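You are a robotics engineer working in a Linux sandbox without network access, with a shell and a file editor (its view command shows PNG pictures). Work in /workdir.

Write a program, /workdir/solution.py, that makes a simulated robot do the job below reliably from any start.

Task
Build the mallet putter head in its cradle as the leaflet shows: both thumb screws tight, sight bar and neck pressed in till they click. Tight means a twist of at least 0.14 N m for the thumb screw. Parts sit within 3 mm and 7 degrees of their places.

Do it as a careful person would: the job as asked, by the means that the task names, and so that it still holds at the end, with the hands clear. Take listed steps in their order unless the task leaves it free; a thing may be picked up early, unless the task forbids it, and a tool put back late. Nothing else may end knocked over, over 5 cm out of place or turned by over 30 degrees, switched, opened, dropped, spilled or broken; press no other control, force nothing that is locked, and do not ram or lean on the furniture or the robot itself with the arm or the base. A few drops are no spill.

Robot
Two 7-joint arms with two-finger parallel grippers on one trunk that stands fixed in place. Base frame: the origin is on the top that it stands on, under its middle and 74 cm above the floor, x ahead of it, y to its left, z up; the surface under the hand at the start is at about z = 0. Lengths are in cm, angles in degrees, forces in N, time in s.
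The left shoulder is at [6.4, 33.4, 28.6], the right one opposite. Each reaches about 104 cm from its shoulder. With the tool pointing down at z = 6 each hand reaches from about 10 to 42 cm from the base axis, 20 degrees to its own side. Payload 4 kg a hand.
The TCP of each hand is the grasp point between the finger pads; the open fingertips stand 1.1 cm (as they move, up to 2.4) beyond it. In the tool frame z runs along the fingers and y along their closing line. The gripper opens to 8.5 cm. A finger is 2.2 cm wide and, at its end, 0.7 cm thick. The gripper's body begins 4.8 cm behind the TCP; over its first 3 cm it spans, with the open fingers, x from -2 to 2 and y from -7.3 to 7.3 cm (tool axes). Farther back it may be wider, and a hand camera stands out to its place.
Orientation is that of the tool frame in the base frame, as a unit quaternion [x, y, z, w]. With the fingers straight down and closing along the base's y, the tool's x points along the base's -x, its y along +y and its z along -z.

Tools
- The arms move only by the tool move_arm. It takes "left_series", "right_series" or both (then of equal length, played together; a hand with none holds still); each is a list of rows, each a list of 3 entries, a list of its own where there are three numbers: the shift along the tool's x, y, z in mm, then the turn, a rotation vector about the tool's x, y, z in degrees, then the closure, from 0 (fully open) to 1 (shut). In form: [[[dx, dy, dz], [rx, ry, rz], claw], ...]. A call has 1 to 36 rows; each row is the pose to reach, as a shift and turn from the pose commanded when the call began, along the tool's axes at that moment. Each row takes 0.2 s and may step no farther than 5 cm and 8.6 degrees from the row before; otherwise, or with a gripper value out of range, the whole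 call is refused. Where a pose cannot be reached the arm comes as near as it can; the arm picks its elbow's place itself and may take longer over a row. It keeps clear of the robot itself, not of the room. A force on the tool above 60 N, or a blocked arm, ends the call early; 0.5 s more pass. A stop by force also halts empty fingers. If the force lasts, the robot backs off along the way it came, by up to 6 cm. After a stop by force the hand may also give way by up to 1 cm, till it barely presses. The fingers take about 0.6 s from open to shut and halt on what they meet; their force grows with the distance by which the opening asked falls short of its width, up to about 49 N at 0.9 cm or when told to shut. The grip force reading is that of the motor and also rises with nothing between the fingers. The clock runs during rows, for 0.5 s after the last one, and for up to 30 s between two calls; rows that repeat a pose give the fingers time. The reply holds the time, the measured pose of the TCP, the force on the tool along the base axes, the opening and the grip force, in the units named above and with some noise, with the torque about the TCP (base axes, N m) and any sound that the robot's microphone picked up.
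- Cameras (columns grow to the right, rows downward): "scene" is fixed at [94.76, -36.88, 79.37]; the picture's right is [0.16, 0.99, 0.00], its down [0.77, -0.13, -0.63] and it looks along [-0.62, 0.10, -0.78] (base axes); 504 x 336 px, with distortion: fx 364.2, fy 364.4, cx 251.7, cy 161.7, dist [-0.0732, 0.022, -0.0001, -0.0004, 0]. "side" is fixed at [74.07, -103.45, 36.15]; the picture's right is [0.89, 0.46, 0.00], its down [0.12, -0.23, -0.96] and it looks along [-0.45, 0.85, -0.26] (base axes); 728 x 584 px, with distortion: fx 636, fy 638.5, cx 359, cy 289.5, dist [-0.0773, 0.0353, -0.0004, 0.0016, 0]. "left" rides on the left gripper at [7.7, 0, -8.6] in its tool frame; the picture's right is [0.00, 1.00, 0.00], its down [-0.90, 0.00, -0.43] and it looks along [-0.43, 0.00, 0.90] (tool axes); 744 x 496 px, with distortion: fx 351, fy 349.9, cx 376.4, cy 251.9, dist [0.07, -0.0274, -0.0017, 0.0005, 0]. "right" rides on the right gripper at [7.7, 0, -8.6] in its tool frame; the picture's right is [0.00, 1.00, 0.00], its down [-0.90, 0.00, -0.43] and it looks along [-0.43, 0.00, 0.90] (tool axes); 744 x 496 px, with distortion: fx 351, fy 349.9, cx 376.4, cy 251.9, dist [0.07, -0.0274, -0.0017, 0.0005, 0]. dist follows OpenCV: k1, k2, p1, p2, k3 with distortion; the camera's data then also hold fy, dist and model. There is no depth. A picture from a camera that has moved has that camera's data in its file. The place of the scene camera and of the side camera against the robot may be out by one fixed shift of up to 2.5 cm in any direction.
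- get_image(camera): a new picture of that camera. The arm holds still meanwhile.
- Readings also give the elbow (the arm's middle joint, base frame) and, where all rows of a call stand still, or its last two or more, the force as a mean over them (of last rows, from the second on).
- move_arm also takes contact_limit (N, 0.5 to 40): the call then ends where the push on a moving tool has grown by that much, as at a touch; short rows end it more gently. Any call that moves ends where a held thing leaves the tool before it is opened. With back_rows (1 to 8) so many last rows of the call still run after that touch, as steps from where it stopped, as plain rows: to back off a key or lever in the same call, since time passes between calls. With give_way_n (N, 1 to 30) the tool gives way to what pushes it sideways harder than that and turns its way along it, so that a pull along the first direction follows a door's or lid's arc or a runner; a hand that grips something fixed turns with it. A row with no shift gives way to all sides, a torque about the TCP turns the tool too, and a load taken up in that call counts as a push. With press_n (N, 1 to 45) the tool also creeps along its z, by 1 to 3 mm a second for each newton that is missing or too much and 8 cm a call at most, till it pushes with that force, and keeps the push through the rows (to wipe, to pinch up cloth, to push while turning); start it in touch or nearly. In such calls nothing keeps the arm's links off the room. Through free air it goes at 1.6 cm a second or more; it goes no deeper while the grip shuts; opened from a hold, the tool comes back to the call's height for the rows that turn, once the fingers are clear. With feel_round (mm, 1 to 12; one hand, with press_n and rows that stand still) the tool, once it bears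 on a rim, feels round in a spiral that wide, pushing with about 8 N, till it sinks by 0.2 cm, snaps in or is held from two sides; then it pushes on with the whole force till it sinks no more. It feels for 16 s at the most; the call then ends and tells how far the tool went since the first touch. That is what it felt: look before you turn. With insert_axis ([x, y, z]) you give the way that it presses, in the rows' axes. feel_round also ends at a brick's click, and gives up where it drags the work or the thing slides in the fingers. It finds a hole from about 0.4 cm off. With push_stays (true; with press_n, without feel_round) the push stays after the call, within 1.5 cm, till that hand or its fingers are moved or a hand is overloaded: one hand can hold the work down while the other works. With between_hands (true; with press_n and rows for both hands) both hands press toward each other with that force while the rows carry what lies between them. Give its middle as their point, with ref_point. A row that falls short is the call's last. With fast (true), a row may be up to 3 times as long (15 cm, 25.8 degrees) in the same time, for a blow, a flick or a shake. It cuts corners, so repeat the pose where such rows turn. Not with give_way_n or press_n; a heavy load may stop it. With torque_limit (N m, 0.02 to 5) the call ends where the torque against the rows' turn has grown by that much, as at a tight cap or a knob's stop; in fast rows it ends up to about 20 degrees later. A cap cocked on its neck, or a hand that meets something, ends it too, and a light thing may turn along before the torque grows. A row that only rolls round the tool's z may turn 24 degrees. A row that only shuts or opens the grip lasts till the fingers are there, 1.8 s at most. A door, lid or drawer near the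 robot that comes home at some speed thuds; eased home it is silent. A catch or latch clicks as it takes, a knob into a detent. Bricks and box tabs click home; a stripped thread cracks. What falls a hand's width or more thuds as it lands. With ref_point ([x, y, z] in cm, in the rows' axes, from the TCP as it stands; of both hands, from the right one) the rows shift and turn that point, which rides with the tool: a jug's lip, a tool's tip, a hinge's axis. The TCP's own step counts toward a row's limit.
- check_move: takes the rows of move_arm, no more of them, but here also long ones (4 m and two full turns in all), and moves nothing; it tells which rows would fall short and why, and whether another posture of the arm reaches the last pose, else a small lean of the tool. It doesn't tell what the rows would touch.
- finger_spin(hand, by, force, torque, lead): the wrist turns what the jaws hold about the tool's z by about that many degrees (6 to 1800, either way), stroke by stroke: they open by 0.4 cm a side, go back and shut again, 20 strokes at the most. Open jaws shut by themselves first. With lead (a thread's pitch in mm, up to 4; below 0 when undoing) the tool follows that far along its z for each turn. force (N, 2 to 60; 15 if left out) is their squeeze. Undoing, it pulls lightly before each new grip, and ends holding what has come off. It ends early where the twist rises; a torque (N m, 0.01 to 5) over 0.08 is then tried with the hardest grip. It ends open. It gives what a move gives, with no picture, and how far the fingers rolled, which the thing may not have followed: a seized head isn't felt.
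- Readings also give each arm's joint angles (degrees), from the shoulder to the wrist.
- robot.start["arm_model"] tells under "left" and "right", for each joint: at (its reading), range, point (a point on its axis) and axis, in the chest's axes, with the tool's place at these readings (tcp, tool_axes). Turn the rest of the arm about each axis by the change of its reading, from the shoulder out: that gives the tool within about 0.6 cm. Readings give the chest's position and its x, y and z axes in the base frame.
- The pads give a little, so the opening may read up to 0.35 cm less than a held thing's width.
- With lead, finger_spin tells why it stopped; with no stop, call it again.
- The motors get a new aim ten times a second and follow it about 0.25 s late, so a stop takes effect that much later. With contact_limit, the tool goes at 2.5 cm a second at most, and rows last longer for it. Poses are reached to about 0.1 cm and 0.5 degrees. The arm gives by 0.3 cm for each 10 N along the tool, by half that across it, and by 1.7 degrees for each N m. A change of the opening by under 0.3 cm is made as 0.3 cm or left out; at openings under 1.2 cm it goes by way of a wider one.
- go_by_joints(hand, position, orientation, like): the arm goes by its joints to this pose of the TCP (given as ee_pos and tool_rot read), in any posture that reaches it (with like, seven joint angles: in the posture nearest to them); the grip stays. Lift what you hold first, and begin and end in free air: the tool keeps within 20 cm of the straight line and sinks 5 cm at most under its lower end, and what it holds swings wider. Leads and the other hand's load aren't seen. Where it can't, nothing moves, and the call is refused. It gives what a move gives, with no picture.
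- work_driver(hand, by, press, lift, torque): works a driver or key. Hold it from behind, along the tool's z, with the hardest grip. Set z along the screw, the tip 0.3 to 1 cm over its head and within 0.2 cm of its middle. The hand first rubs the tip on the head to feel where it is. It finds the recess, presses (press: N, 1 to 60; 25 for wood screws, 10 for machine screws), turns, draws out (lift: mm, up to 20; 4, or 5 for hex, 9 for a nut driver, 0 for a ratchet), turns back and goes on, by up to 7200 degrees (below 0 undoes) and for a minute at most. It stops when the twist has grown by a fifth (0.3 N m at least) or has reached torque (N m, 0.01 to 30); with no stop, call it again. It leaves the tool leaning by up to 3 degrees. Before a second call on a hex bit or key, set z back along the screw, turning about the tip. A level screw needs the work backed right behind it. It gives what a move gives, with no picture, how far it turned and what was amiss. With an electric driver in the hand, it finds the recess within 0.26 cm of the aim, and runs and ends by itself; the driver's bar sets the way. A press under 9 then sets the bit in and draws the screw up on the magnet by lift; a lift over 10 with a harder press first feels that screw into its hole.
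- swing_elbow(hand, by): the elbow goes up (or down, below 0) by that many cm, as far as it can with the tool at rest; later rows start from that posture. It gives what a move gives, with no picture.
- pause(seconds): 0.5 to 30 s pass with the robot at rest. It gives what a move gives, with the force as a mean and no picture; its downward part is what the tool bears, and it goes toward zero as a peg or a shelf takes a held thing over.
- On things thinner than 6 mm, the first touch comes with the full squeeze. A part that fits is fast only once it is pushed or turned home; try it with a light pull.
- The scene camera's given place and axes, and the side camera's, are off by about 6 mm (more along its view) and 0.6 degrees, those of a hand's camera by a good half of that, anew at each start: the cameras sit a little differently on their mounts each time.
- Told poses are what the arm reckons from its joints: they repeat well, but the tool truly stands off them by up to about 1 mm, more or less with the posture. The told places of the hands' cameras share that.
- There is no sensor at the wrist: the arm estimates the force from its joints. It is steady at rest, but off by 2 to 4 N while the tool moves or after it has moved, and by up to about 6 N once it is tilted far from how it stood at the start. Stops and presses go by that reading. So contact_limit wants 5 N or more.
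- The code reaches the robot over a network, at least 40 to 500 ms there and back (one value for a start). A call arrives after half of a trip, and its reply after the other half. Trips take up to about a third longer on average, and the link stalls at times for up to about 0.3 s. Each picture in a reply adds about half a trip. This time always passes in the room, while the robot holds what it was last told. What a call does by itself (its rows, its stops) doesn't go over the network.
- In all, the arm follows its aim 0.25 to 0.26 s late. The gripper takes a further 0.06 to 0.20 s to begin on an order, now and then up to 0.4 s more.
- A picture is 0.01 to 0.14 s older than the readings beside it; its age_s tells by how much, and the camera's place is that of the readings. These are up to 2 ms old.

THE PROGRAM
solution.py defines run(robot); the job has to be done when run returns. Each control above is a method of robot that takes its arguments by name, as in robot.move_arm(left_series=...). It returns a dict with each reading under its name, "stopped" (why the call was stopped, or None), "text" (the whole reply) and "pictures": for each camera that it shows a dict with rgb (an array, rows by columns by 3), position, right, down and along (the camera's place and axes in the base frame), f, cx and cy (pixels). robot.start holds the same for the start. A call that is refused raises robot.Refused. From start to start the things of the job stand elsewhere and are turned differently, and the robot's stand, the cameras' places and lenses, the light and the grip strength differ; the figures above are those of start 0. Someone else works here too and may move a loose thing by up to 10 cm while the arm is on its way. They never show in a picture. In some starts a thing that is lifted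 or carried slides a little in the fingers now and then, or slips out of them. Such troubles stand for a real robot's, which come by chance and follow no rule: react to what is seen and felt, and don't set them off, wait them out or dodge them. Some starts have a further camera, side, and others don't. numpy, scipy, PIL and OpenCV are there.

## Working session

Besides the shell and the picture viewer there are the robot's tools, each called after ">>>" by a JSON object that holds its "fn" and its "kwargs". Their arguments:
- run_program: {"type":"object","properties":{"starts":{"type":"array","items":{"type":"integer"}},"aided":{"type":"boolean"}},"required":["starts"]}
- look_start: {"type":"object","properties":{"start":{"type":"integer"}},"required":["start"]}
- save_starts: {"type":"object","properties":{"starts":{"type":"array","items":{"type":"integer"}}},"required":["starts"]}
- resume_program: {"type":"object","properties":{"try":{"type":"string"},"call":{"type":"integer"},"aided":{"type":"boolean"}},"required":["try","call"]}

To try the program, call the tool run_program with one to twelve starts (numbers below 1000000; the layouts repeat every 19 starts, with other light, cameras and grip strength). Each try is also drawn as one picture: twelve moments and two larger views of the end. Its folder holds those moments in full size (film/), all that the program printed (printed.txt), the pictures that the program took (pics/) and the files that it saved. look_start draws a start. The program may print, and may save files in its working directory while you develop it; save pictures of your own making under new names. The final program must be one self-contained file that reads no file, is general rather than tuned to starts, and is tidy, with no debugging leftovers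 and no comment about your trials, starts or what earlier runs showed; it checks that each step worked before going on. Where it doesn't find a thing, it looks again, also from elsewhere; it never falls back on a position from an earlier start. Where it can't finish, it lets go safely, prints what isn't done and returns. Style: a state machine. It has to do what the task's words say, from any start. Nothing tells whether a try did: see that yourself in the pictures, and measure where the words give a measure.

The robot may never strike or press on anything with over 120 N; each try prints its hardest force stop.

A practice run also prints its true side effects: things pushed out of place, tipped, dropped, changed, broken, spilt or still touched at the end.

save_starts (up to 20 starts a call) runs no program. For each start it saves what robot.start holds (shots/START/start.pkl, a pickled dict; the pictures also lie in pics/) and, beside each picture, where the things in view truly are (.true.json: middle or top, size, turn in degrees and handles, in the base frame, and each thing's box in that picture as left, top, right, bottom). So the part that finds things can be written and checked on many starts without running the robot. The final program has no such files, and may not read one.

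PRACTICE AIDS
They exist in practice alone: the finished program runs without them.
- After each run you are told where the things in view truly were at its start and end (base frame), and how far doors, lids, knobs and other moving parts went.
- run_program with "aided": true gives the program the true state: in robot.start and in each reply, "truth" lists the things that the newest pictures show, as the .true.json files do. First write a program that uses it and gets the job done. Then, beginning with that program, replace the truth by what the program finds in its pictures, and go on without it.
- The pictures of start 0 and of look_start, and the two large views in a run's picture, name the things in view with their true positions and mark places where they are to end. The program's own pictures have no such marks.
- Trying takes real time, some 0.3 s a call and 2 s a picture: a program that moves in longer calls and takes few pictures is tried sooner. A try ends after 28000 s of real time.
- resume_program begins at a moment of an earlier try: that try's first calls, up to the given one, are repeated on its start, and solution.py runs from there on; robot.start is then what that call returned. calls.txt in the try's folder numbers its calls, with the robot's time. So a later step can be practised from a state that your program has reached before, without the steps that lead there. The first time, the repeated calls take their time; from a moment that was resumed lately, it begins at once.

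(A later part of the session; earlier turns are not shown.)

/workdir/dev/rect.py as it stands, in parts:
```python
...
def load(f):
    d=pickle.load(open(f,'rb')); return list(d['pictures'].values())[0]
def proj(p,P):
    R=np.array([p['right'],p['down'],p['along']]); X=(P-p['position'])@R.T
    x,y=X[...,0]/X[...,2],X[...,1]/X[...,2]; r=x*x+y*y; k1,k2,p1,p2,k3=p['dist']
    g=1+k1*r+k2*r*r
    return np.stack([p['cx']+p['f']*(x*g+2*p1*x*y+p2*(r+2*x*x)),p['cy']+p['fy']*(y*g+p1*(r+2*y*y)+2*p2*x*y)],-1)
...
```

View /workdir/tmp/a.png

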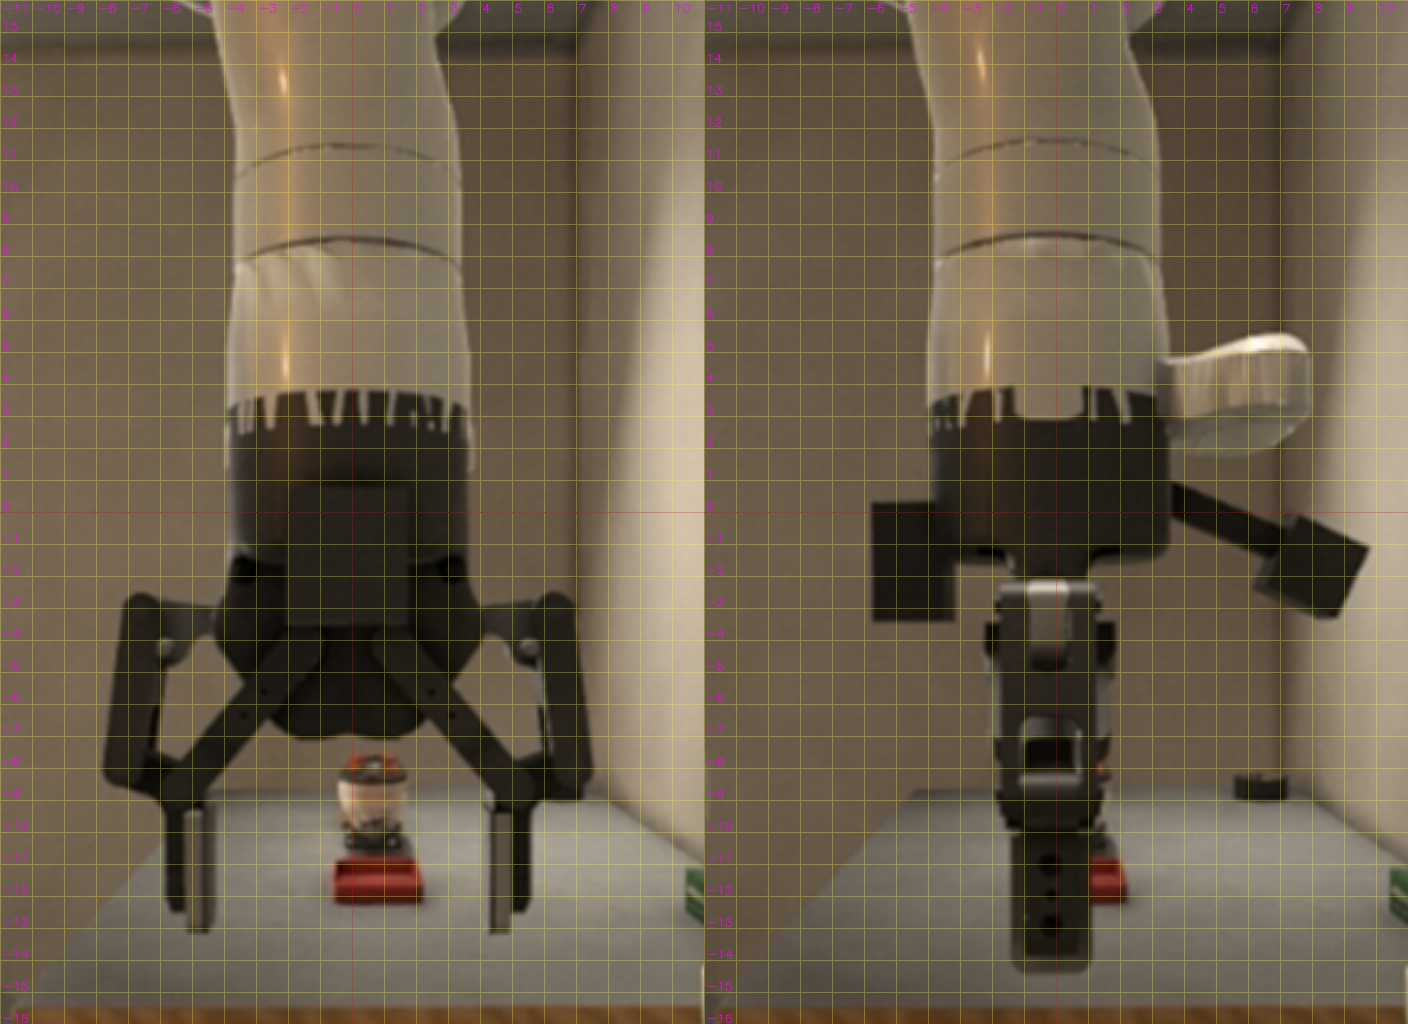

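```bash
cd /workdir
mkdir -p src; cat > src/00_head.py <<'EOF'
"""Builds the mallet putter head in its cradle.

Lengths are in cm, angles in degrees, forces in N.  A pose is a 4 x 4 matrix.  The frames of the
cradle and of all parts have x along the putter's face, y towards its back and z up, with z = 0
at the underside.

Every thing is known as a solid model.  It is found in the pictures of the hand cameras by its
colours and then measured by its edges.  Grips and ways are planned against these models, and a
state machine works through the steps of the leaflet, checking each before it goes on.
"""
import itertools

import cv2
import numpy as np
from scipy.spatial.transform import Rotation

EOF
cat > src/10_geometry.py <<'EOF'

# ------------------------------------------------------------------------------------------------
# Poses and solids
# ------------------------------------------------------------------------------------------------

UP = np.array([0.0, 0.0, 1.0])


def unit(v):
    v = np.asarray(v, float)
    return v / np.maximum(np.linalg.norm(v, axis=-1, keepdims=True), 1e-9)


def cross(a, b):
    return a[..., [1, 2, 0]] * b[..., [2, 0, 1]] - a[..., [2, 0, 1]] * b[..., [1, 2, 0]]


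def pose_of(rotation, place):
    pose = np.eye(4)
    pose[:3, :3], pose[:3, 3] = rotation, place
    return pose


def shift(x=0.0, y=0.0, z=0.0):
    return pose_of(np.eye(3), (x, y, z))


def turn(x=0.0, y=0.0, z=0.0):
    return pose_of(cv2.Rodrigues(np.radians([x, y, z]))[0], (0, 0, 0))


def inverse(pose):
    return pose_of(pose[:3, :3].T, -pose[:3, :3].T @ pose[:3, 3])


def apply(pose, points):
    return np.asarray(points, float) @ pose[:3, :3].T + pose[:3, 3]


def rotation_vector(rotation):
    skew = rotation[[2, 0, 1], [1, 2, 0]] - rotation[[1, 2, 0], [2, 0, 1]]
    sine, cosine = np.linalg.norm(skew) / 2, (np.trace(rotation) - 1) / 2
    if cosine < -0.99:
        return Rotation.from_matrix(rotation).as_rotvec(degrees=True)
    return np.degrees(np.arctan2(sine, cosine)) * skew / max(2 * sine, 1e-12)


def difference(a, b):
    """Distance and angle between two poses."""
    return (np.linalg.norm(a[:3, 3] - b[:3, 3]),
            np.linalg.norm(rotation_vector(a[:3, :3].T @ b[:3, :3])))


def between(a, b, share):
    rotation = a @ turn(*share * rotation_vector(a[:3, :3].T @ b[:3, :3]))
    return pose_of(rotation[:3, :3], a[:3, 3] + share * (b[:3, 3] - a[:3, 3]))


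def angle_between(a, b):
    return np.degrees(np.arccos(np.clip(unit(a) @ unit(b), -1, 1)))


def tilt_of(pose):
    return angle_between(pose[:3, 2], UP)


def yaw_of(pose):
    return np.degrees(np.arctan2(pose[1, 0], pose[0, 0]))


def flat(x, y, z, yaw):
    return shift(x, y, z) @ turn(z=yaw)


def swung(pose, axis, target):
    """The pose, turned the shortest way about its origin till that axis of it lies along target."""
    normal = cross(pose[:3, axis], unit(target))
    rotation = turn(*unit(normal) * angle_between(pose[:3, axis], target))
    return pose_of(rotation[:3, :3] @ pose[:3, :3], pose[:3, 3])


def circle(radius, x=0.0, y=0.0, sides=28):
    angles = np.arange(sides) * 2 * np.pi / sides
    return radius * 1.003 * np.c_[np.cos(angles), np.sin(angles)] + (x, y)


def rectangle(x0, x1, y0, y1, radius=0.0):
    arc = np.radians([11, 34, 56, 79] if radius else [45])
    centres = ((x1 - radius, y1 - radius), (x0 + radius, y1 - radius),
               (x0 + radius, y0 + radius), (x1 - radius, y0 + radius))
    return np.vstack([centre + 1.018 * radius * np.c_[np.cos(arc + k * np.pi / 2),
                                                      np.sin(arc + k * np.pi / 2)]
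                      for k, centre in enumerate(np.array(centres))])


def dee(half, front, waist, back, power):
    """A straight front, straight sides up to the waist, and a superellipse for the back."""
    angles = np.linspace(0, np.pi, 27)
    x, y = np.cos(angles), np.sin(angles)
    radius = (np.abs(x) ** power + np.abs(y) ** power) ** (-1 / power)
    curve = np.c_[half * radius * x, waist + (back - waist) * radius * y]
    return np.vstack([[half, front], curve, [-half, front]])


class Prism:
    """A convex outline (anticlockwise), drawn out from low to high along the z of a frame."""

    def __init__(self, outline, low, high, frame=np.eye(4)):
        self.outline, self.low, self.high, self.frame = np.array(outline, float), low, high, frame
        sides = unit(np.roll(self.outline, -1, 0) - self.outline)
        self.outward = np.c_[sides[:, 1], -sides[:, 0], np.zeros(len(sides))]
        self.normals = np.vstack([self.outward, UP, -UP]) @ frame[:3, :3].T
        self.offsets = (np.r_[(self.outward[:, :2] * self.outline).sum(1), high, -low]
                        + self.normals @ frame[:3, 3])
        self.corners = apply(frame, [(x, y, z) for z in (low, high) for x, y in self.outline])

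    def distance(self, points):
        """Signed, and never more than the true distance."""
        return (points @ self.normals.T - self.offsets).max(-1)

    def span(self, points, rays):
        """Where rays from the points enter and leave."""
        rate = rays @ self.normals.T
        rate[np.abs(rate) < 1e-9] = 1e-9
        steps = (self.offsets - points @ self.normals.T) / rate
        return np.where(rate < 0, steps, -np.inf).max(1), np.where(rate > 0, steps, np.inf).min(1)

    def edge_samples(self, step):
        """Points on all edges, each with its tangent and the normals of the two faces there."""
        ends = np.vstack([self.outline, self.outline[:1]])
        run = np.r_[0, np.cumsum(np.linalg.norm(np.diff(ends, axis=0), axis=1))]
        count = max(int(run[-1] / step), 12)
        along = (np.arange(count) + 0.5) * run[-1] / count
        ring = np.c_[np.interp(along, run, ends[:, 0]), np.interp(along, run, ends[:, 1])]
        outward = self.outward[np.searchsorted(run, along) - 1]
        rows = [np.c_[ring, np.full(count, z), cross(UP, outward), outward, np.tile(face, (count, 1))]
                for z, face in ((self.low, -UP), (self.high, UP))]
        count = max(int((self.high - self.low) / step), 2)
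        for z in self.low + (np.arange(count) + 0.5) * (self.high - self.low) / count:
            rows.append(np.c_[self.outline, np.tile([z, 0, 0, 1], (len(self.outline), 1)),
                              self.outward, np.roll(self.outward, 1, 0)])
        samples = np.vstack(rows).reshape(-1, 4, 3) @ self.frame[:3, :3].T
        samples[:, 0] += self.frame[:3, 3]
        return samples


def box(x0, x1, y0, y1, z0, z1, radius=0.0, frame=np.eye(4)):
    return Prism(rectangle(x0, x1, y0, y1, radius), z0, z1, frame)


def rod(radius, z0, z1, x=0.0, y=0.0, frame=np.eye(4)):
    return Prism(circle(radius, x, y), z0, z1, frame)


class Solid:
    """Prisms put together, with others cut out of them."""

    def __init__(self, add, cut=(), step=0.25):
        self.add, self.cut, self.step = list(add), list(cut), step
        self.corners = np.vstack([prism.corners for prism in self.add])
        self.centre = (self.corners.min(0) + self.corners.max(0)) / 2
        self.radius = np.linalg.norm(self.corners - self.centre, axis=1).max()
        self._edges = None

    def distance(self, points):
        distance = np.min([prism.distance(points) for prism in self.add], axis=0)
        for prism in self.cut:
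            distance = np.maximum(distance, -prism.distance(points))
        return distance

    def edges(self):
        """Samples of the edges that are left in the solid, and which of them are creases."""
        if self._edges is None:
            samples = np.vstack([prism.edge_samples(self.step) for prism in self.add + self.cut])
            point, tangent, first, second = samples.transpose(1, 0, 2)
            crease = (first * second).sum(1) < 0.8
            across = cross(tangent, first)
            inside = sum(self.distance(point + 0.01 * a * first + 0.01 * b * across) < 0
                         for a in (-1, 1) for b in (-1, 1))
            rim = unit(first + second) * 0.01
            skin = (self.distance(point + rim) > 0) & (self.distance(point - rim) < 0)
            keep = np.where(crease, inside % 2 == 1, skin)
            self._edges = samples[keep], crease[keep]
        return self._edges

    def hit(self, points, rays):
        """How far rays go from the points till they are in the solid (inf if they miss it)."""
        adds = [prism.span(points, rays) for prism in self.add]
        cuts = [prism.span(points, rays) for prism in self.cut]
        steps = np.array([enter for enter, _ in adds] + [leave for _, leave in cuts])
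        steps = np.clip(steps, 0, 1e6) + 0.02
        solid = np.any([(steps > enter) & (steps < leave) for enter, leave in adds], axis=0)
        for enter, leave in cuts:
            solid &= (steps < enter - 0.01) | (steps > leave)
        return np.where(solid, steps - 0.02, np.inf).min(0)

    def hides(self, points, eye):
        rays = eye - points
        lengths = np.linalg.norm(rays, axis=1)
        rays = rays / lengths[:, None]
        return self.hit(points + 0.05 * rays, rays) < lengths

    def visible_edges(self, eye):
        """Points and tangents of the creases and outlines that show from the eye."""
        samples, crease = self.edges()
        point, tangent, first, second = samples.transpose(1, 0, 2)
        outline = ((eye - point) * first).sum(1) * ((eye - point) * second).sum(1) < 0
        point, tangent = point[crease | outline], tangent[crease | outline]
        seen = ~self.hides(point, eye)
        return point[seen], tangent[seen]

EOF
cat > src/30_view.py <<'EOF'

# ------------------------------------------------------------------------------------------------
# Pictures, and measuring by edges
# ------------------------------------------------------------------------------------------------

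MOUNT = pose_of(np.array([[0, -0.9021, -0.4315], [1, 0, 0], [0, -0.4315, 0.9021]]), (7.7, 0, -8.6))


def sample(image, pixels):
    pixels = np.asarray(pixels, np.float32)
    count = pixels.size // 2
    grid = np.zeros((count // 1024 + 1, 1024, 2), np.float32)
    grid.reshape(-1, 2)[:count] = pixels.reshape(-1, 2)
    values = cv2.remap(image, grid, None, cv2.INTER_LINEAR, borderMode=cv2.BORDER_REPLICATE)
    return values.reshape((-1,) + image.shape[2:])[:count].reshape(pixels.shape[:-1] + image.shape[2:])


class View:
    """A picture of a hand's camera; lens.error is how that camera sits off its told place."""

    def __init__(self, picture, lens, opening):
        self.rgb, self.lens, self.opening = np.asarray(picture["rgb"]), lens, opening
        axes = np.array([picture["right"], picture["down"], picture["along"]], float).T
        self.told = pose_of(Rotation.from_matrix(axes).as_matrix(), picture["position"])
        self.tool = self.told @ inverse(MOUNT)
        self.focal = np.array([picture["f"], picture.get("fy", picture["f"])], float)
        self.middle = np.array([picture["cx"], picture["cy"]], float)
        self.distortion = np.array(picture.get("dist", np.zeros(5)), float)
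        self.image = cv2.GaussianBlur(self.rgb.astype(np.float32), (0, 0), 0.7)
        self.clear = np.ones(self.rgb.shape[:2], np.uint8)
        self.clear[3:-3, 3:-3] = 0
        for prism in finger_prisms(opening):
            self.paint(self.clear, apply(self.tool, prism.corners))
        self.clear = 1 - cv2.dilate(self.clear, np.ones((7, 7), np.uint8))

    @property
    def pose(self):
        return self.told @ self.lens.error

    @property
    def eye(self):
        return self.pose[:3, 3]

    def project(self, points):
        local = apply(inverse(self.pose), points)
        plane = np.clip(local[..., :2] / np.maximum(local[..., 2:], 0.5), -1.5, 1.5)
        x, y = plane[..., 0], plane[..., 1]
        square = np.minimum(x * x + y * y, 2.2)
        k1, k2, p1, p2, k3 = self.distortion
        gain = 1 + square * (k1 + square * (k2 + square * k3))
        bent = np.stack([x * gain + 2 * p1 * x * y + p2 * (square + 2 * x * x),
                         y * gain + p1 * (square + 2 * y * y) + 2 * p2 * x * y], -1)
        return np.where(local[..., 2:] > 0.5, bent * self.focal + self.middle, -1000.0)

    def rays(self, pixels):
        plane = (np.asarray(pixels, float).reshape(-1, 1, 2) - self.middle) / self.focal
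        plane = cv2.undistortPoints(plane, np.eye(3), self.distortion)[:, 0]
        return unit(np.c_[plane, np.ones(len(plane))] @ self.pose[:3, :3].T)

    def on_plane(self, pixels, height):
        rays = self.rays(pixels)
        return self.eye + rays * ((height - self.eye[2]) / np.minimum(rays[:, 2], -0.05))[:, None]

    def scale(self, point):
        """Pixels to the cm at a point."""
        return self.focal[0] / max(apply(inverse(self.pose), point)[2], 1.0)

    def shows(self, pixels):
        column, row = np.moveaxis(np.rint(pixels).astype(int), -1, 0)
        rows, columns = self.clear.shape
        return self.clear[np.clip(row, 0, rows - 1), np.clip(column, 0, columns - 1)] > 0

    def paint(self, mask, corners, value=1):
        """Fills in the picture of a convex body."""
        corners = corners[apply(inverse(self.pose), corners)[:, 2] > 0.5]
        if len(corners) > 16:
            pixels = self.project(corners)
        elif len(corners) > 2:
            shares = np.linspace(0, 1, 5)[:, None, None, None]
            pixels = self.project(shares * corners + (1 - shares) * corners[:, None]).reshape(-1, 2)
        else:
            return
        hull = cv2.convexHull(np.rint(pixels * 16).astype(np.int32))
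        cv2.fillConvexPoly(mask, hull, value, shift=4)

    def silhouette(self, solid, pose):
        mask = np.zeros(self.clear.shape, np.uint8)
        for prism in solid.add:
            self.paint(mask, apply(pose, prism.corners))
        return mask

    def model_edges(self, solid, pose, others=()):
        """The edges that should show: points of the solid, their pixels, and normals there."""
        points, tangents = solid.visible_edges(apply(inverse(pose), self.eye))
        world = apply(pose, points)
        pixels = self.project(world)
        along = self.project(world + 0.02 * tangents @ pose[:3, :3].T) - pixels
        seen = self.shows(pixels) & (np.linalg.norm(along, axis=1) > 0.05)
        for other, place in others:
            if seen.any():
                back = inverse(place)
                seen[seen] = ~other.hides(apply(back, world[seen]), apply(back, self.eye))
        along = unit(along[seen])
        return points[seen], pixels[seen], np.c_[along[:, 1], -along[:, 0]]

    def find_edges(self, pixels, normals, reach):
        """The offset to the likeliest edge along each normal, and the strength of that edge."""
        steps = np.arange(-reach - 1.5, reach + 1.51, 0.5)
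        line = pixels[:, None] + steps[:, None] * normals[:, None]
        along = normals[:, None, ::-1] * (-1.2, 1.2)
        profile = sum(sample(self.image, line + side * along) for side in (-1, 0, 1)) / 3
        change = profile[:, 2:] - profile[:, :-2]
        grey = change.mean(-1, keepdims=True)
        slope = np.linalg.norm(grey + 2.5 * (change - grey), axis=-1)
        slope /= np.sqrt(profile[:, 1:-1].mean((1, 2))[:, None] / 100 + 0.15)
        left, middle, right = slope[:, :-2], slope[:, 1:-1], slope[:, 2:]
        offsets = steps[2:-2]
        merit = np.where((middle >= left) & (middle > right), middle / (middle + 25), 0)
        best = np.argmax(merit * np.exp(-0.7 * (offsets / reach) ** 2), axis=1)
        rows = np.arange(len(pixels))
        left, middle, right = left[rows, best], middle[rows, best], right[rows, best]
        fine = 0.25 * (right - left) / np.maximum(2 * middle - left - right, 1e-6)
        return offsets[best] + np.clip(fine, -0.25, 0.25), np.where(merit[rows, best] > 0, middle, 0)


class Lens:
    def __init__(self):
        self.error = np.eye(4)


def edge_trust(strength):
    return np.clip((strength - 3) / 12, 0, 1)


def fit_edges(solid, pose, views, spread, reaches, others=(), lens=None):
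    """Moves the solid till its edges lie on those of the pictures.

    spread: how far it may be off along and about the base axes.  reaches: how far (pixels) edges
    are sought in each round.  With a lens, its error is found as well.
    Gives the pose and the share of the edges that agree with the pictures.
    """
    lens_spread = [0.4] * 3 + [0.5] * 3 if lens else [1e-6] * 6
    stiffness = 1 / np.r_[spread, lens_spread] ** 2
    moved = np.zeros(12)
    for reach in reaches:
        found = []
        for view in views:
            points, pixels, normals = view.model_edges(solid, pose, others)
            if len(points) > 3:
                offsets, strength = view.find_edges(pixels, normals, reach)
                found.append((view, points, pixels + offsets[:, None] * normals, normals,
                              edge_trust(strength)))
        if not found:
            return pose, 0.0
        trust = np.concatenate([entry[4] for entry in found])
        for width in (0.6 * reach, 0.4 * reach, 0.25 * reach):
            centre = apply(pose, solid.centre)
            rows, gaps = [], []
            for view, points, targets, normals, _ in found:
                world, camera = apply(pose, points), view.pose
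                local = apply(inverse(camera), world)
                slope = normals * view.focal / local[:, 2:]
                slope = np.c_[slope, -(slope * local[:, :2]).sum(1) / local[:, 2]]
                push = slope @ camera[:3, :3].T
                rows.append(np.c_[push, np.radians(cross(world - centre, push)),
                                  -slope, -np.radians(cross(local, slope))])
                gaps.append(((targets - view.project(world)) * normals).sum(1))
            rows, gaps = np.vstack(rows), np.concatenate(gaps)
            weights = trust / (1 + (gaps / width) ** 2) ** 2 / (2 * width) ** 2
            step = np.linalg.solve(rows.T @ (rows * weights[:, None]) + np.diag(stiffness),
                                   rows.T @ (weights * gaps) - stiffness * moved)
            moved += step
            pose = shift(*centre + step[:3]) @ turn(*step[3:6]) @ shift(*-centre) @ pose
            if lens:
                lens.error = lens.error @ shift(*step[6:9]) @ turn(*step[9:])
    return pose, float(np.mean(trust / (1 + gaps ** 4)))

EOF
cat > src/15_hand.py <<'EOF'

# ------------------------------------------------------------------------------------------------
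# The hand, in the tool frame
# ------------------------------------------------------------------------------------------------

FULL_OPENING = 8.5


def tip_reach(opening):
    """How far the fingertips stand beyond the TCP."""
    return np.sqrt(5.75 ** 2 - (opening / 2 - 0.55) ** 2) - 3.3


def finger_prisms(opening):
    """Pad, its backing, knuckle, inner and outer link of both fingers."""
    y, z = opening / 2, tip_reach(opening)
    upright = turn(y=90) @ turn(z=90)
    outlines = (([(y, z - 3.75), (y + 0.7, z - 3.75), (y + 0.7, z), (y, z)], 1.1),
                ([(y + 0.7, z - 3.8), (y + 1.4, z - 3.8), (y + 1.35, z - 0.65), (y + 0.7, z - 0.6)], 0.8),
                ([(y + 0.1, z - 5.4), (y + 3.2, z - 5.6), (y + 3.1, z - 4.4), (y + 1.4, z - 3.7),
                  (y + 0.1, z - 3.7)], 1.4),
                ([(0.6, -7.6), (1.6, -8.4), (y + 1.3, z - 4.9), (y + 0.1, z - 4.1)], 1.95),
                ([(0.4 * y + 3.4, z - 10.6), (0.4 * y + 5.4, z - 10.6), (y + 3.2, z - 5.0),
                  (y + 1.9, z - 5.0)], 1.4))
    return [Prism(outline, -half, half, turn(z=side) @ upright)
            for side in (0, 180) for outline, half in outlines]

EOF
cat > dev/dv.py <<'EOF'
"""dev helpers: exec the src files into this namespace"""
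import glob, pickle, sys, os, json, time
for _f in sorted(glob.glob('/workdir/src/*.py')): exec(compile(open(_f).read(),_f,'exec'))
np.set_printoptions(linewidth=200,suppress=True,precision=3)
def loadview(f,lens,opening=8.5):
    d=pickle.load(open(f,'rb')); v=View(list(d['pictures'].values())[0],lens,opening); v.name=f.split('/')[-1][:-4]; return v
def overlay(v,items,centre=None,half=None,zoom=2,reach=3,marks=True,text=''):
    im=cv2.resize(v.rgb,None,fx=zoom,fy=zoom,interpolation=cv2.INTER_CUBIC)
    Z=lambda p:tuple(int(round(a)) for a in (np.array(p)+.5)*zoom-.5)
    for solid,pose in items:
        pts,px,n=v.model_edges(solid,pose)
        if len(pts)<2: continue
        off,s=v.find_edges(px,n,reach)
        for p,o,t in zip(px,off,edge_trust(s)):
            cv2.circle(im,Z(p),1,((0,255,0) if abs(o)<.7 else (255,255,0) if abs(o)<1.4 else (255,0,0)) if t>.3 and marks else (255,0,255),-1)
    if centre is not None:
        c=Z(v.project(np.array(centre,float))); h=[int(a*zoom) for a in np.broadcast_to(half,2)]
        im=cv2.copyMakeBorder(im,h[1],h[1],h[0],h[0],cv2.BORDER_CONSTANT)
        c=np.clip(c,0,[v.rgb.shape[1]*zoom,v.rgb.shape[0]*zoom]).astype(int)
        im=im[c[1]:c[1]+2*h[1],c[0]:c[0]+2*h[0]].copy()
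    cv2.putText(im,getattr(v,'name','')+' '+text,(2,12),0,.42,(255,255,0))
    return im
def save(f,ims,cols):
    h=max(i.shape[0] for i in ims); w=max(i.shape[1] for i in ims)
    W=np.zeros((h*((len(ims)+cols-1)//cols),w*cols,3),np.uint8)
    for k,i in enumerate(ims): W[(k//cols)*h:(k//cols)*h+i.shape[0],(k%cols)*w:(k%cols)*w+i.shape[1]]=i
    cv2.imwrite(f,W[...,::-1])
def P(pose): return '[%.3f %.3f %.3f | yaw %.2f tilt %.2f]'%(*pose[:3,3],yaw_of(pose),tilt_of(pose))
def L(lens): return np.r_[lens.error[:3,3],rotation_vector(lens.error[:3,:3])]
def fit_shape(make,par,free,groups,rounds=(4,3,2,2),sig=0.15):
    """groups: list of dict(pose,views,spread,lens(bool)). joint fit of shape params, poses, lenses"""
    par=dict(par); par0=dict(par)
    for reach in rounds:
        solid=make(**par); S0,cr=solid.edges(); dS=[]
        for k in free:
            for e in (2e-4,-2e-4):
                S1,_=make(**{**par,k:par[k]+e}).edges()
                if S1.shape==S0.shape and np.abs(S1-S0)[:,0].max()<.01: break
            else: print('param',k,'changes sampling'); S1=S0
            dS.append((S1[:,0]-S0[:,0])/e)
        dS=np.array(dS); from scipy.spatial import cKDTree; tree=cKDTree(S0[:,0])
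        n=len(free); N=n+12*len(groups); H=np.zeros((N,N)); b=np.zeros(N); allg=[]
        for gi,g in enumerate(groups):
            pose=g['pose']; centre=apply(pose,solid.centre)
            for v in g['views']:
                pts,px,nr=v.model_edges(solid,pose,g.get('others',()))
                if len(pts)<4: continue
                off,st=v.find_edges(px,nr,reach); idx=tree.query(pts)[1]
                world=apply(pose,pts); cam=v.pose; local=apply(inverse(cam),world)
                sl=nr*v.focal/local[:,2:]; sl=np.c_[sl,-(sl*local[:,:2]).sum(1)/local[:,2]]; push=sl@cam[:3,:3].T
                J=np.zeros((len(pts),N))
                if n: J[:,:n]=np.einsum('kij,ij->ik',dS[:,idx]@pose[:3,:3].T,push)
                J[:,n+12*gi:n+12*gi+12]=np.c_[push,np.radians(cross(world-centre,push)),-sl,-np.radians(cross(local,sl))]
                w=edge_trust(st)/(1+(off/(.35*reach))**2)**2
                H+=J.T@(J*w[:,None]); b+=J.T@(w*off); allg.append(off[edge_trust(st)>.5])
        st=np.r_[[1/sig**2]*n,np.concatenate([1/np.r_[g['spread'],([.4]*3+[.5]*3 if g.get('lens') else [1e-6]*6)]**2 for g in groups])]
        b[:n]-=st[:n]*np.array([par[k]-par0[k] for k in free])
        step=np.linalg.solve(H+np.diag(st),b)
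        for k,s in zip(free,step): par[k]+=s
        for gi,g in enumerate(groups):
            s=step[n+12*gi:n+12*gi+12]; c=apply(g['pose'],solid.centre)
            g['pose']=shift(*c+s[:3])@turn(*s[3:6])@shift(*-c)@g['pose']
            l=g['views'][0].lens; l.error=l.error@shift(*s[6:9])@turn(*s[9:])
    sd=np.sqrt(np.diag(np.linalg.inv(H+np.diag(st))))
    print('median |gap| %.2f'%np.median(np.abs(np.concatenate(allg))),{k:'%.3f(%.3f)'%(par[k],s) for k,s in zip(free,sd)})
    return par,make(**par)
EOF
cat > dev/m_body.py <<'EOF'
import sys; sys.path.insert(0,'/workdir/dev')
from dv import *
def body(half,front,back,waist,power,deck,top,lipy,sx,sy,ox,sz,r,fx,fy,rx,ry,pd,hx,hy,hr,cx,c0,c1,cd,nx,ny,nh,nd):
    add=[Prism(dee(half,lipy,waist,back,power),0,deck),box(-half,half,front,lipy,0,top)]
    cut=[box(-sx,sx,sy,lipy,sz,top),box(-ox,ox,front,sy,sz,top),box(-cx,cx,c0,c1,cd,deck,0.3),box(nx-nh,nx+nh,ny-nh,ny+nh,nd,deck)]
    for s in (-1,1): cut+=[rod(r,pd,deck,s*fx,fy),rod(r,pd,deck,s*rx,ry),rod(hr,.5,deck,s*hx,hy)]
    return Solid(add,cut)
par=dict(half=5.6,front=-5.1,back=5.1,waist=-1,power=2.7,deck=1.8,top=2.6,lipy=-4.4,sx=2.78,sy=-4.98,ox=2.4,sz=.4,r=.95,fx=4.1,fy=-1.8,rx=3.1,ry=2.8,pd=.4,hx=3.3,hy=.5,hr=.33,cx=1.2,c0=-1.9,c1=2.7,cd=.5,nx=4.1,ny=-3.7,nh=.55,nd=.6)
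if __name__=='__main__':
    l1,l6=Lens(),Lens()
    G=[dict(pose=flat(30.7,15.5,0,-97),views=[loadview(f,l1) for f in sorted(glob.glob('runs/005_start1/body*.pkl'))],spread=[1,1,.1,.1,.1,3],lens=1),
       dict(pose=flat(27.5,10,0,-168),views=[loadview(f,l6) for f in sorted(glob.glob('runs/007_start6/body*.pkl'))],spread=[1,1,.1,.1,.1,3],lens=1)]
    S=body(**par)
    for g in G:
        t=time.time(); g['pose'],sc=fit_edges(S,g['pose'],g['views'],g['spread'],(12,9,6,4,3),lens=g['views'][0].lens); print(P(g['pose']),sc,L(g['views'][0].lens),time.time()-t)
    par,S=fit_shape(body,par,[k for k in par if k not in('back','half','deck')],G,(5,4,3,3,2,2,2))
    for g in G: print(P(g['pose']),L(g['views'][0].lens))
    pickle.dump({'1l':l1.error,'6l':l6.error},open('tmp/lens.pk','wb'))
    save('tmp/a.png',[overlay(v,[(S,g['pose'])],apply(g['pose'],[0,0,1.5]),(160,135),2.3) for g,ks in zip(G,((0,1),(0,2))) for v in [g['views'][k] for k in ks]],2)
EOF
python3 dev/m_body.py
```

```text
[30.680 15.431 0.023 | yaw -96.52 tilt 0.02] 0.798962309032367 [-0.055  0.072  0.2    0.12   0.143  0.001] 0.19737935066223145
[27.551 9.932 -0.002 | yaw -168.00 tilt 0.02] 0.7726103414537436 [ 0.229  0.04   0.127  0.364 -0.2   -0.169] 0.11802935600280762
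param front changes sampling
param sy changes sampling
param ox changes sampling
param front changes sampling
param sy changes sampling
param front changes sampling
param sy changes sampling
param front changes sampling
param lipy changes sampling
param sy changes sampling
param ox changes sampling
median |gap| 0.27 {'front': '-5.100(0.150)', 'waist': '-1.250(0.052)', 'power': '2.789(0.016)', 'top': '2.594(0.008)', 'lipy': '-4.400(0.150)', 'sx': '2.772(0.006)', 'sy': '-4.980(0.150)', 'ox': '2.400(0.150)', 'sz': '0.471(0.018)', 'r': '0.951(0.002)', 'fx': '4.107(0.004)', 'fy': '-1.799(0.004)', 'rx': '3.104(0.004)', 'ry': '2.809(0.004)', 'pd': '0.439(0.011)', 'hx': '3.308(0.005)', 'hy': '0.505(0.005)', 'hr': '0.323(0.003)', 'cx': '1.211(0.003)', 'c0': '-1.901(0.005)', 'c1': '2.718(0.006)', 'cd': '0.423(0.019)', 'nx': '4.012(0.007)', 'ny': '-3.705(0.006)', 'nh': '0.543(0.005)', 'nd': '0.444(0.028)'}
[30.677 15.431 0.020 | yaw -96.47 tilt 0.03] [-0.072  0.053  0.188  0.056  0.201 -0.037]
[27.551 9.935 -0.211 | yaw -167.24 tilt 0.06] [ 0.153 -0.044  0.297  0.383  0.081 -0.877]
```

View /workdir/tmp/a.png

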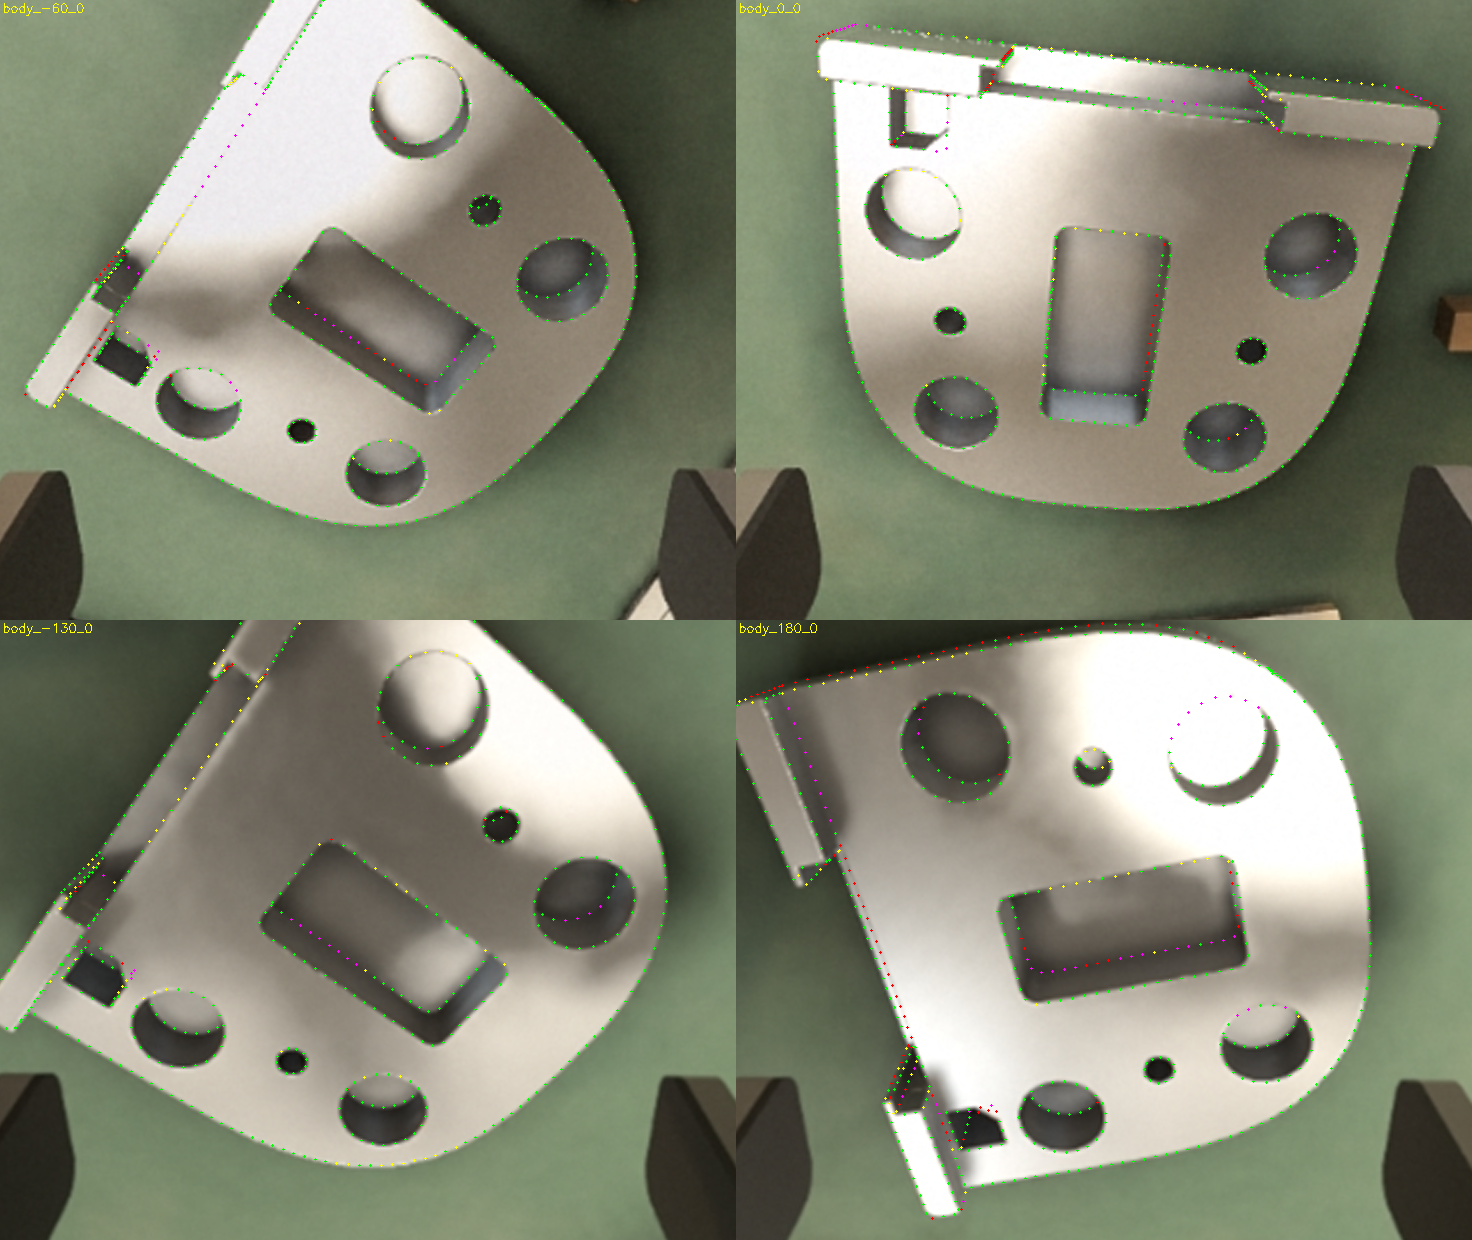

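```bash
cd /workdir; python3 - <<'EOF'
s=open('dev/dv.py').read()
s=s.replace("        b[:n]-=st[:n]*np.array([par[k]-par0[k] for k in free])\n","""        b[:n]-=st[:n]*np.array([par[k]-par0[k] for k in free])
        for gi,g in enumerate(groups):
            i=n+12*gi
            if g.get('lens'): b[i+6:i+12]-=st[i+6:i+12]*L(g['views'][0].lens)
            if 'z' in g: b[i+2]-=st[i+2]*(g['pose'][2,3]-g['z'])
""")
open('dev/dv.py','w').write(s)
EOF
cat > dev/m_all.py <<'EOF'
import sys; sys.path.insert(0,'/workdir/dev')
from dv import *
ST=0.2371
def body(half,front,back,waist,power,deck,top,lipy,sb,sx,sy,ox,sz):
    add=[Prism(dee(half,lipy,waist,back,power),0,deck),box(-half,half,front,lipy,0,top,.2)]
    cut=[box(-sx,sx,sy,sb,sz,deck),box(-sx,sx,sy,lipy,deck,top),box(-ox,ox,front,sy,sz,top),box(-1.2,1.2,-1.9,2.7,.4,deck,0.3),box(3.45,4.55,-4.25,-3.15,.4,deck)]
    for s in (-1,1): cut+=[rod(.95,.4,deck,s*4.1,-1.8),rod(.95,.4,deck,s*3.1,2.8),rod(.325,.5,deck,s*3.3,.5)]
    return Solid(add,cut,ST)
def crown(half,front,back,waist,power,t,r,hr,cx,c0,c1,n0,n1,ny):
    cut=[box(-cx,cx,c0,c1,0,t,.15),box(n0,n1,front,ny,0,t)]
    for s in (-1,1): cut+=[rod(r,0,t,s*4.1,-1.8),rod(r,0,t,s*3.1,2.8),rod(hr,0,t,s*3.3,.5)]
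    return Solid([Prism(dee(half,front,waist,back,power),0,t)],cut,ST)
def cradle(hx,y0,y1,rad,top,half,front,back,waist,power,floor,t0,t1,ty0,ty1,tz,br,bx,by,bz):
    add=[box(-hx,hx,y0,y1,0,top,rad),box(t0,t1,ty0,ty1,0,tz),box(-t1,-t0,ty0,ty1,0,tz),rod(br,tz,bz,bx,by),rod(br,tz,bz,-bx,by)]
    return Solid(add,[Prism(dee(half,front,waist,back,power),floor,top)],ST)
def V(pat,l): return [loadview(f,l) for f in sorted(glob.glob('runs/'+pat+'.pkl'))]
FL=[1,1,.03,.03,.03,3]
if __name__=='__main__':
    l1,l6,r5=Lens(),Lens(),Lens()
    par=dict(half=5.6,front=-5.1,back=5.1,waist=-1.25,power=2.79,deck=1.8,top=2.6,lipy=-4.42,sb=-4.35,sx=2.77,sy=-4.98,ox=2.41,sz=.45)
    G=[dict(pose=flat(30.68,15.43,0,-96.5),views=V('005_start1/body*',l1),spread=FL,lens=1,z=0),
       dict(pose=flat(27.55,9.93,0,-168),views=V('007_start6/body*',l6),spread=FL,lens=1,z=0)]
    S=body(**par)
    for g in G: g['pose'],sc=fit_edges(S,g['pose'],g['views'],g['spread'],(12,9,6,4,3),lens=g['views'][0].lens)
    par,S=fit_shape(body,par,[k for k in par if k not in('deck',)],G,(4,3,3,2,2,2))
    for g in G: print(P(g['pose']),L(g['views'][0].lens))
    ims=[overlay(v,[(S,g['pose'])],apply(g['pose'],[0,-4.7,1.5]),(95,70),4) for g,ks in zip(G,((1,5),(3,))) for v in [g['views'][k] for k in ks]]
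    par=dict(half=5.6,front=-4.35,back=5.1,waist=-1.25,power=2.79,t=.8,r=.76,hr=.41,cx=1.52,c0=-2.2,c1=3.05,n0=3.4,n1=4.6,ny=-3.1)
    g=dict(pose=flat(37.8,38.7,0,-127)@shift(y=-.38),views=V('005_start1/crown*',l1),spread=FL,lens=0,z=0)
    g['pose'],sc=fit_edges(crown(**par),g['pose'],g['views'],[1,1,.1,.1,.1,3],(12,9,6,4,3)); g['spread']=[1,1,.1,.1,.1,3]
    par,S=fit_shape(crown,par,list(par),[g],(4,3,3,2,2,2)); print(P(g['pose']),sc)
    ims.append(overlay(g['views'][0],[(S,g['pose'])],g['pose'][:3,3],(165,130),2.3))
    par=dict(hx=7.2,y0=-6.7,y1=6.7,rad=.8,top=1.6,half=5.66,front=-5.16,back=5.16,waist=-1.25,power=2.79,floor=.8,t0=7.2,t1=9.0,ty0=-1.1,ty1=1.1,tz=.3,br=.45,bx=8.1,by=0,bz=.6)
    G=[dict(pose=flat(32.5,-8.0,0,-90),views=V('007_start6/cradle*',l6),spread=FL,lens=0,z=0),dict(pose=flat(31,-16,0,-45),views=V('007_start5/cradle*',r5),spread=FL,lens=1,z=0)]
    S=cradle(**par)
    for g,(x,y,a) in zip(G,((31,-9,-90),(31,-16,-45))):
        best=max((fit_edges(S,flat(x+dx,y+dy,0,a),g['views'][:2],FL,(20,12,8,4,3)) for dx in (-2,0,2) for dy in (-2,0,2)),key=lambda r:r[1])
        g['pose'],sc=fit_edges(S,best[0],g['views'],FL,(8,6,4,3),lens=g['views'][0].lens if g['lens'] else None); print(P(g['pose']),sc)
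    par,S=fit_shape(cradle,par,[k for k in par if k not in('t0','y0')],G,(5,4,3,3,2,2,2))
    for g in G: print(P(g['pose']),L(g['views'][0].lens)); ims.append(overlay(g['views'][1],[(S,g['pose'])],g['pose'][:3,3],(165,130),2.3))
    pickle.dump({'1l':l1.error,'6l':l6.error,'5r':r5.error},open('tmp/lens.pk','wb'))
    save('tmp/a.png',ims,2)
EOF
python3 dev/m_all.py
```

```text
median |gap| 0.27 {'half': '5.586(0.003)', 'front': '-5.089(0.004)', 'back': '5.078(0.005)', 'waist': '-1.341(0.058)', 'power': '2.814(0.017)', 'top': '2.579(0.007)', 'lipy': '-4.420(0.004)', 'sb': '-4.386(0.005)', 'sx': '2.763(0.006)', 'sy': '-4.946(0.006)', 'ox': '2.420(0.005)', 'sz': '0.455(0.017)'}
[30.681 15.431 0.019 | yaw -96.47 tilt 0.03] [-0.07   0.065  0.238  0.101  0.196 -0.046]
[27.551 9.929 -0.002 | yaw -167.92 tilt 0.04] [ 0.221  0.051  0.154  0.409 -0.172 -0.244]
median |gap| 0.37 {'half': '5.591(0.005)', 'front': '-4.313(0.005)', 'back': '5.058(0.008)', 'waist': '-1.233(0.093)', 'power': '2.761(0.028)', 't': '0.748(0.011)', 'r': '0.743(0.003)', 'hr': '0.380(0.005)', 'cx': '1.513(0.004)', 'c0': '-2.216(0.008)', 'c1': '3.014(0.007)', 'n0': '3.414(0.011)', 'n1': '4.601(0.012)', 'ny': '-3.102(0.011)'}
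[37.524 38.932 0.065 | yaw -127.07 tilt 0.27] 0.7194993871135626
[30.511 -10.026 0.022 | yaw -90.00 tilt 0.01] 0.6075768930345609
[28.645 -14.031 0.001 | yaw -44.57 tilt 0.01] 0.2727368278591255
param t1 changes sampling
param ty0 changes sampling
param ty1 changes sampling
param t1 changes sampling
median |gap| 0.32 {'hx': '7.178(0.004)', 'y1': '6.635(0.007)', 'rad': '0.794(0.022)', 'top': '1.616(0.024)', 'half': '5.698(0.004)', 'front': '-5.246(0.006)', 'back': '5.144(0.008)', 'waist': '-1.334(0.085)', 'power': '2.769(0.027)', 'floor': '0.872(0.025)', 't1': '9.000(0.150)', 'ty0': '-1.073(0.021)', 'ty1': '1.080(0.028)', 'tz': '0.343(0.041)', 'br': '0.512(0.015)', 'bx': '8.045(0.025)', 'by': '0.035(0.021)', 'bz': '0.627(0.052)'}
[30.555 -10.034 -0.009 | yaw -90.00 tilt 0.01] [ 0.221  0.051  0.154  0.409 -0.172 -0.244]
[28.650 -13.977 -0.001 | yaw -44.48 tilt 0.07] [-0.241  0.467  0.015  0.309  0.405  0.161]
```

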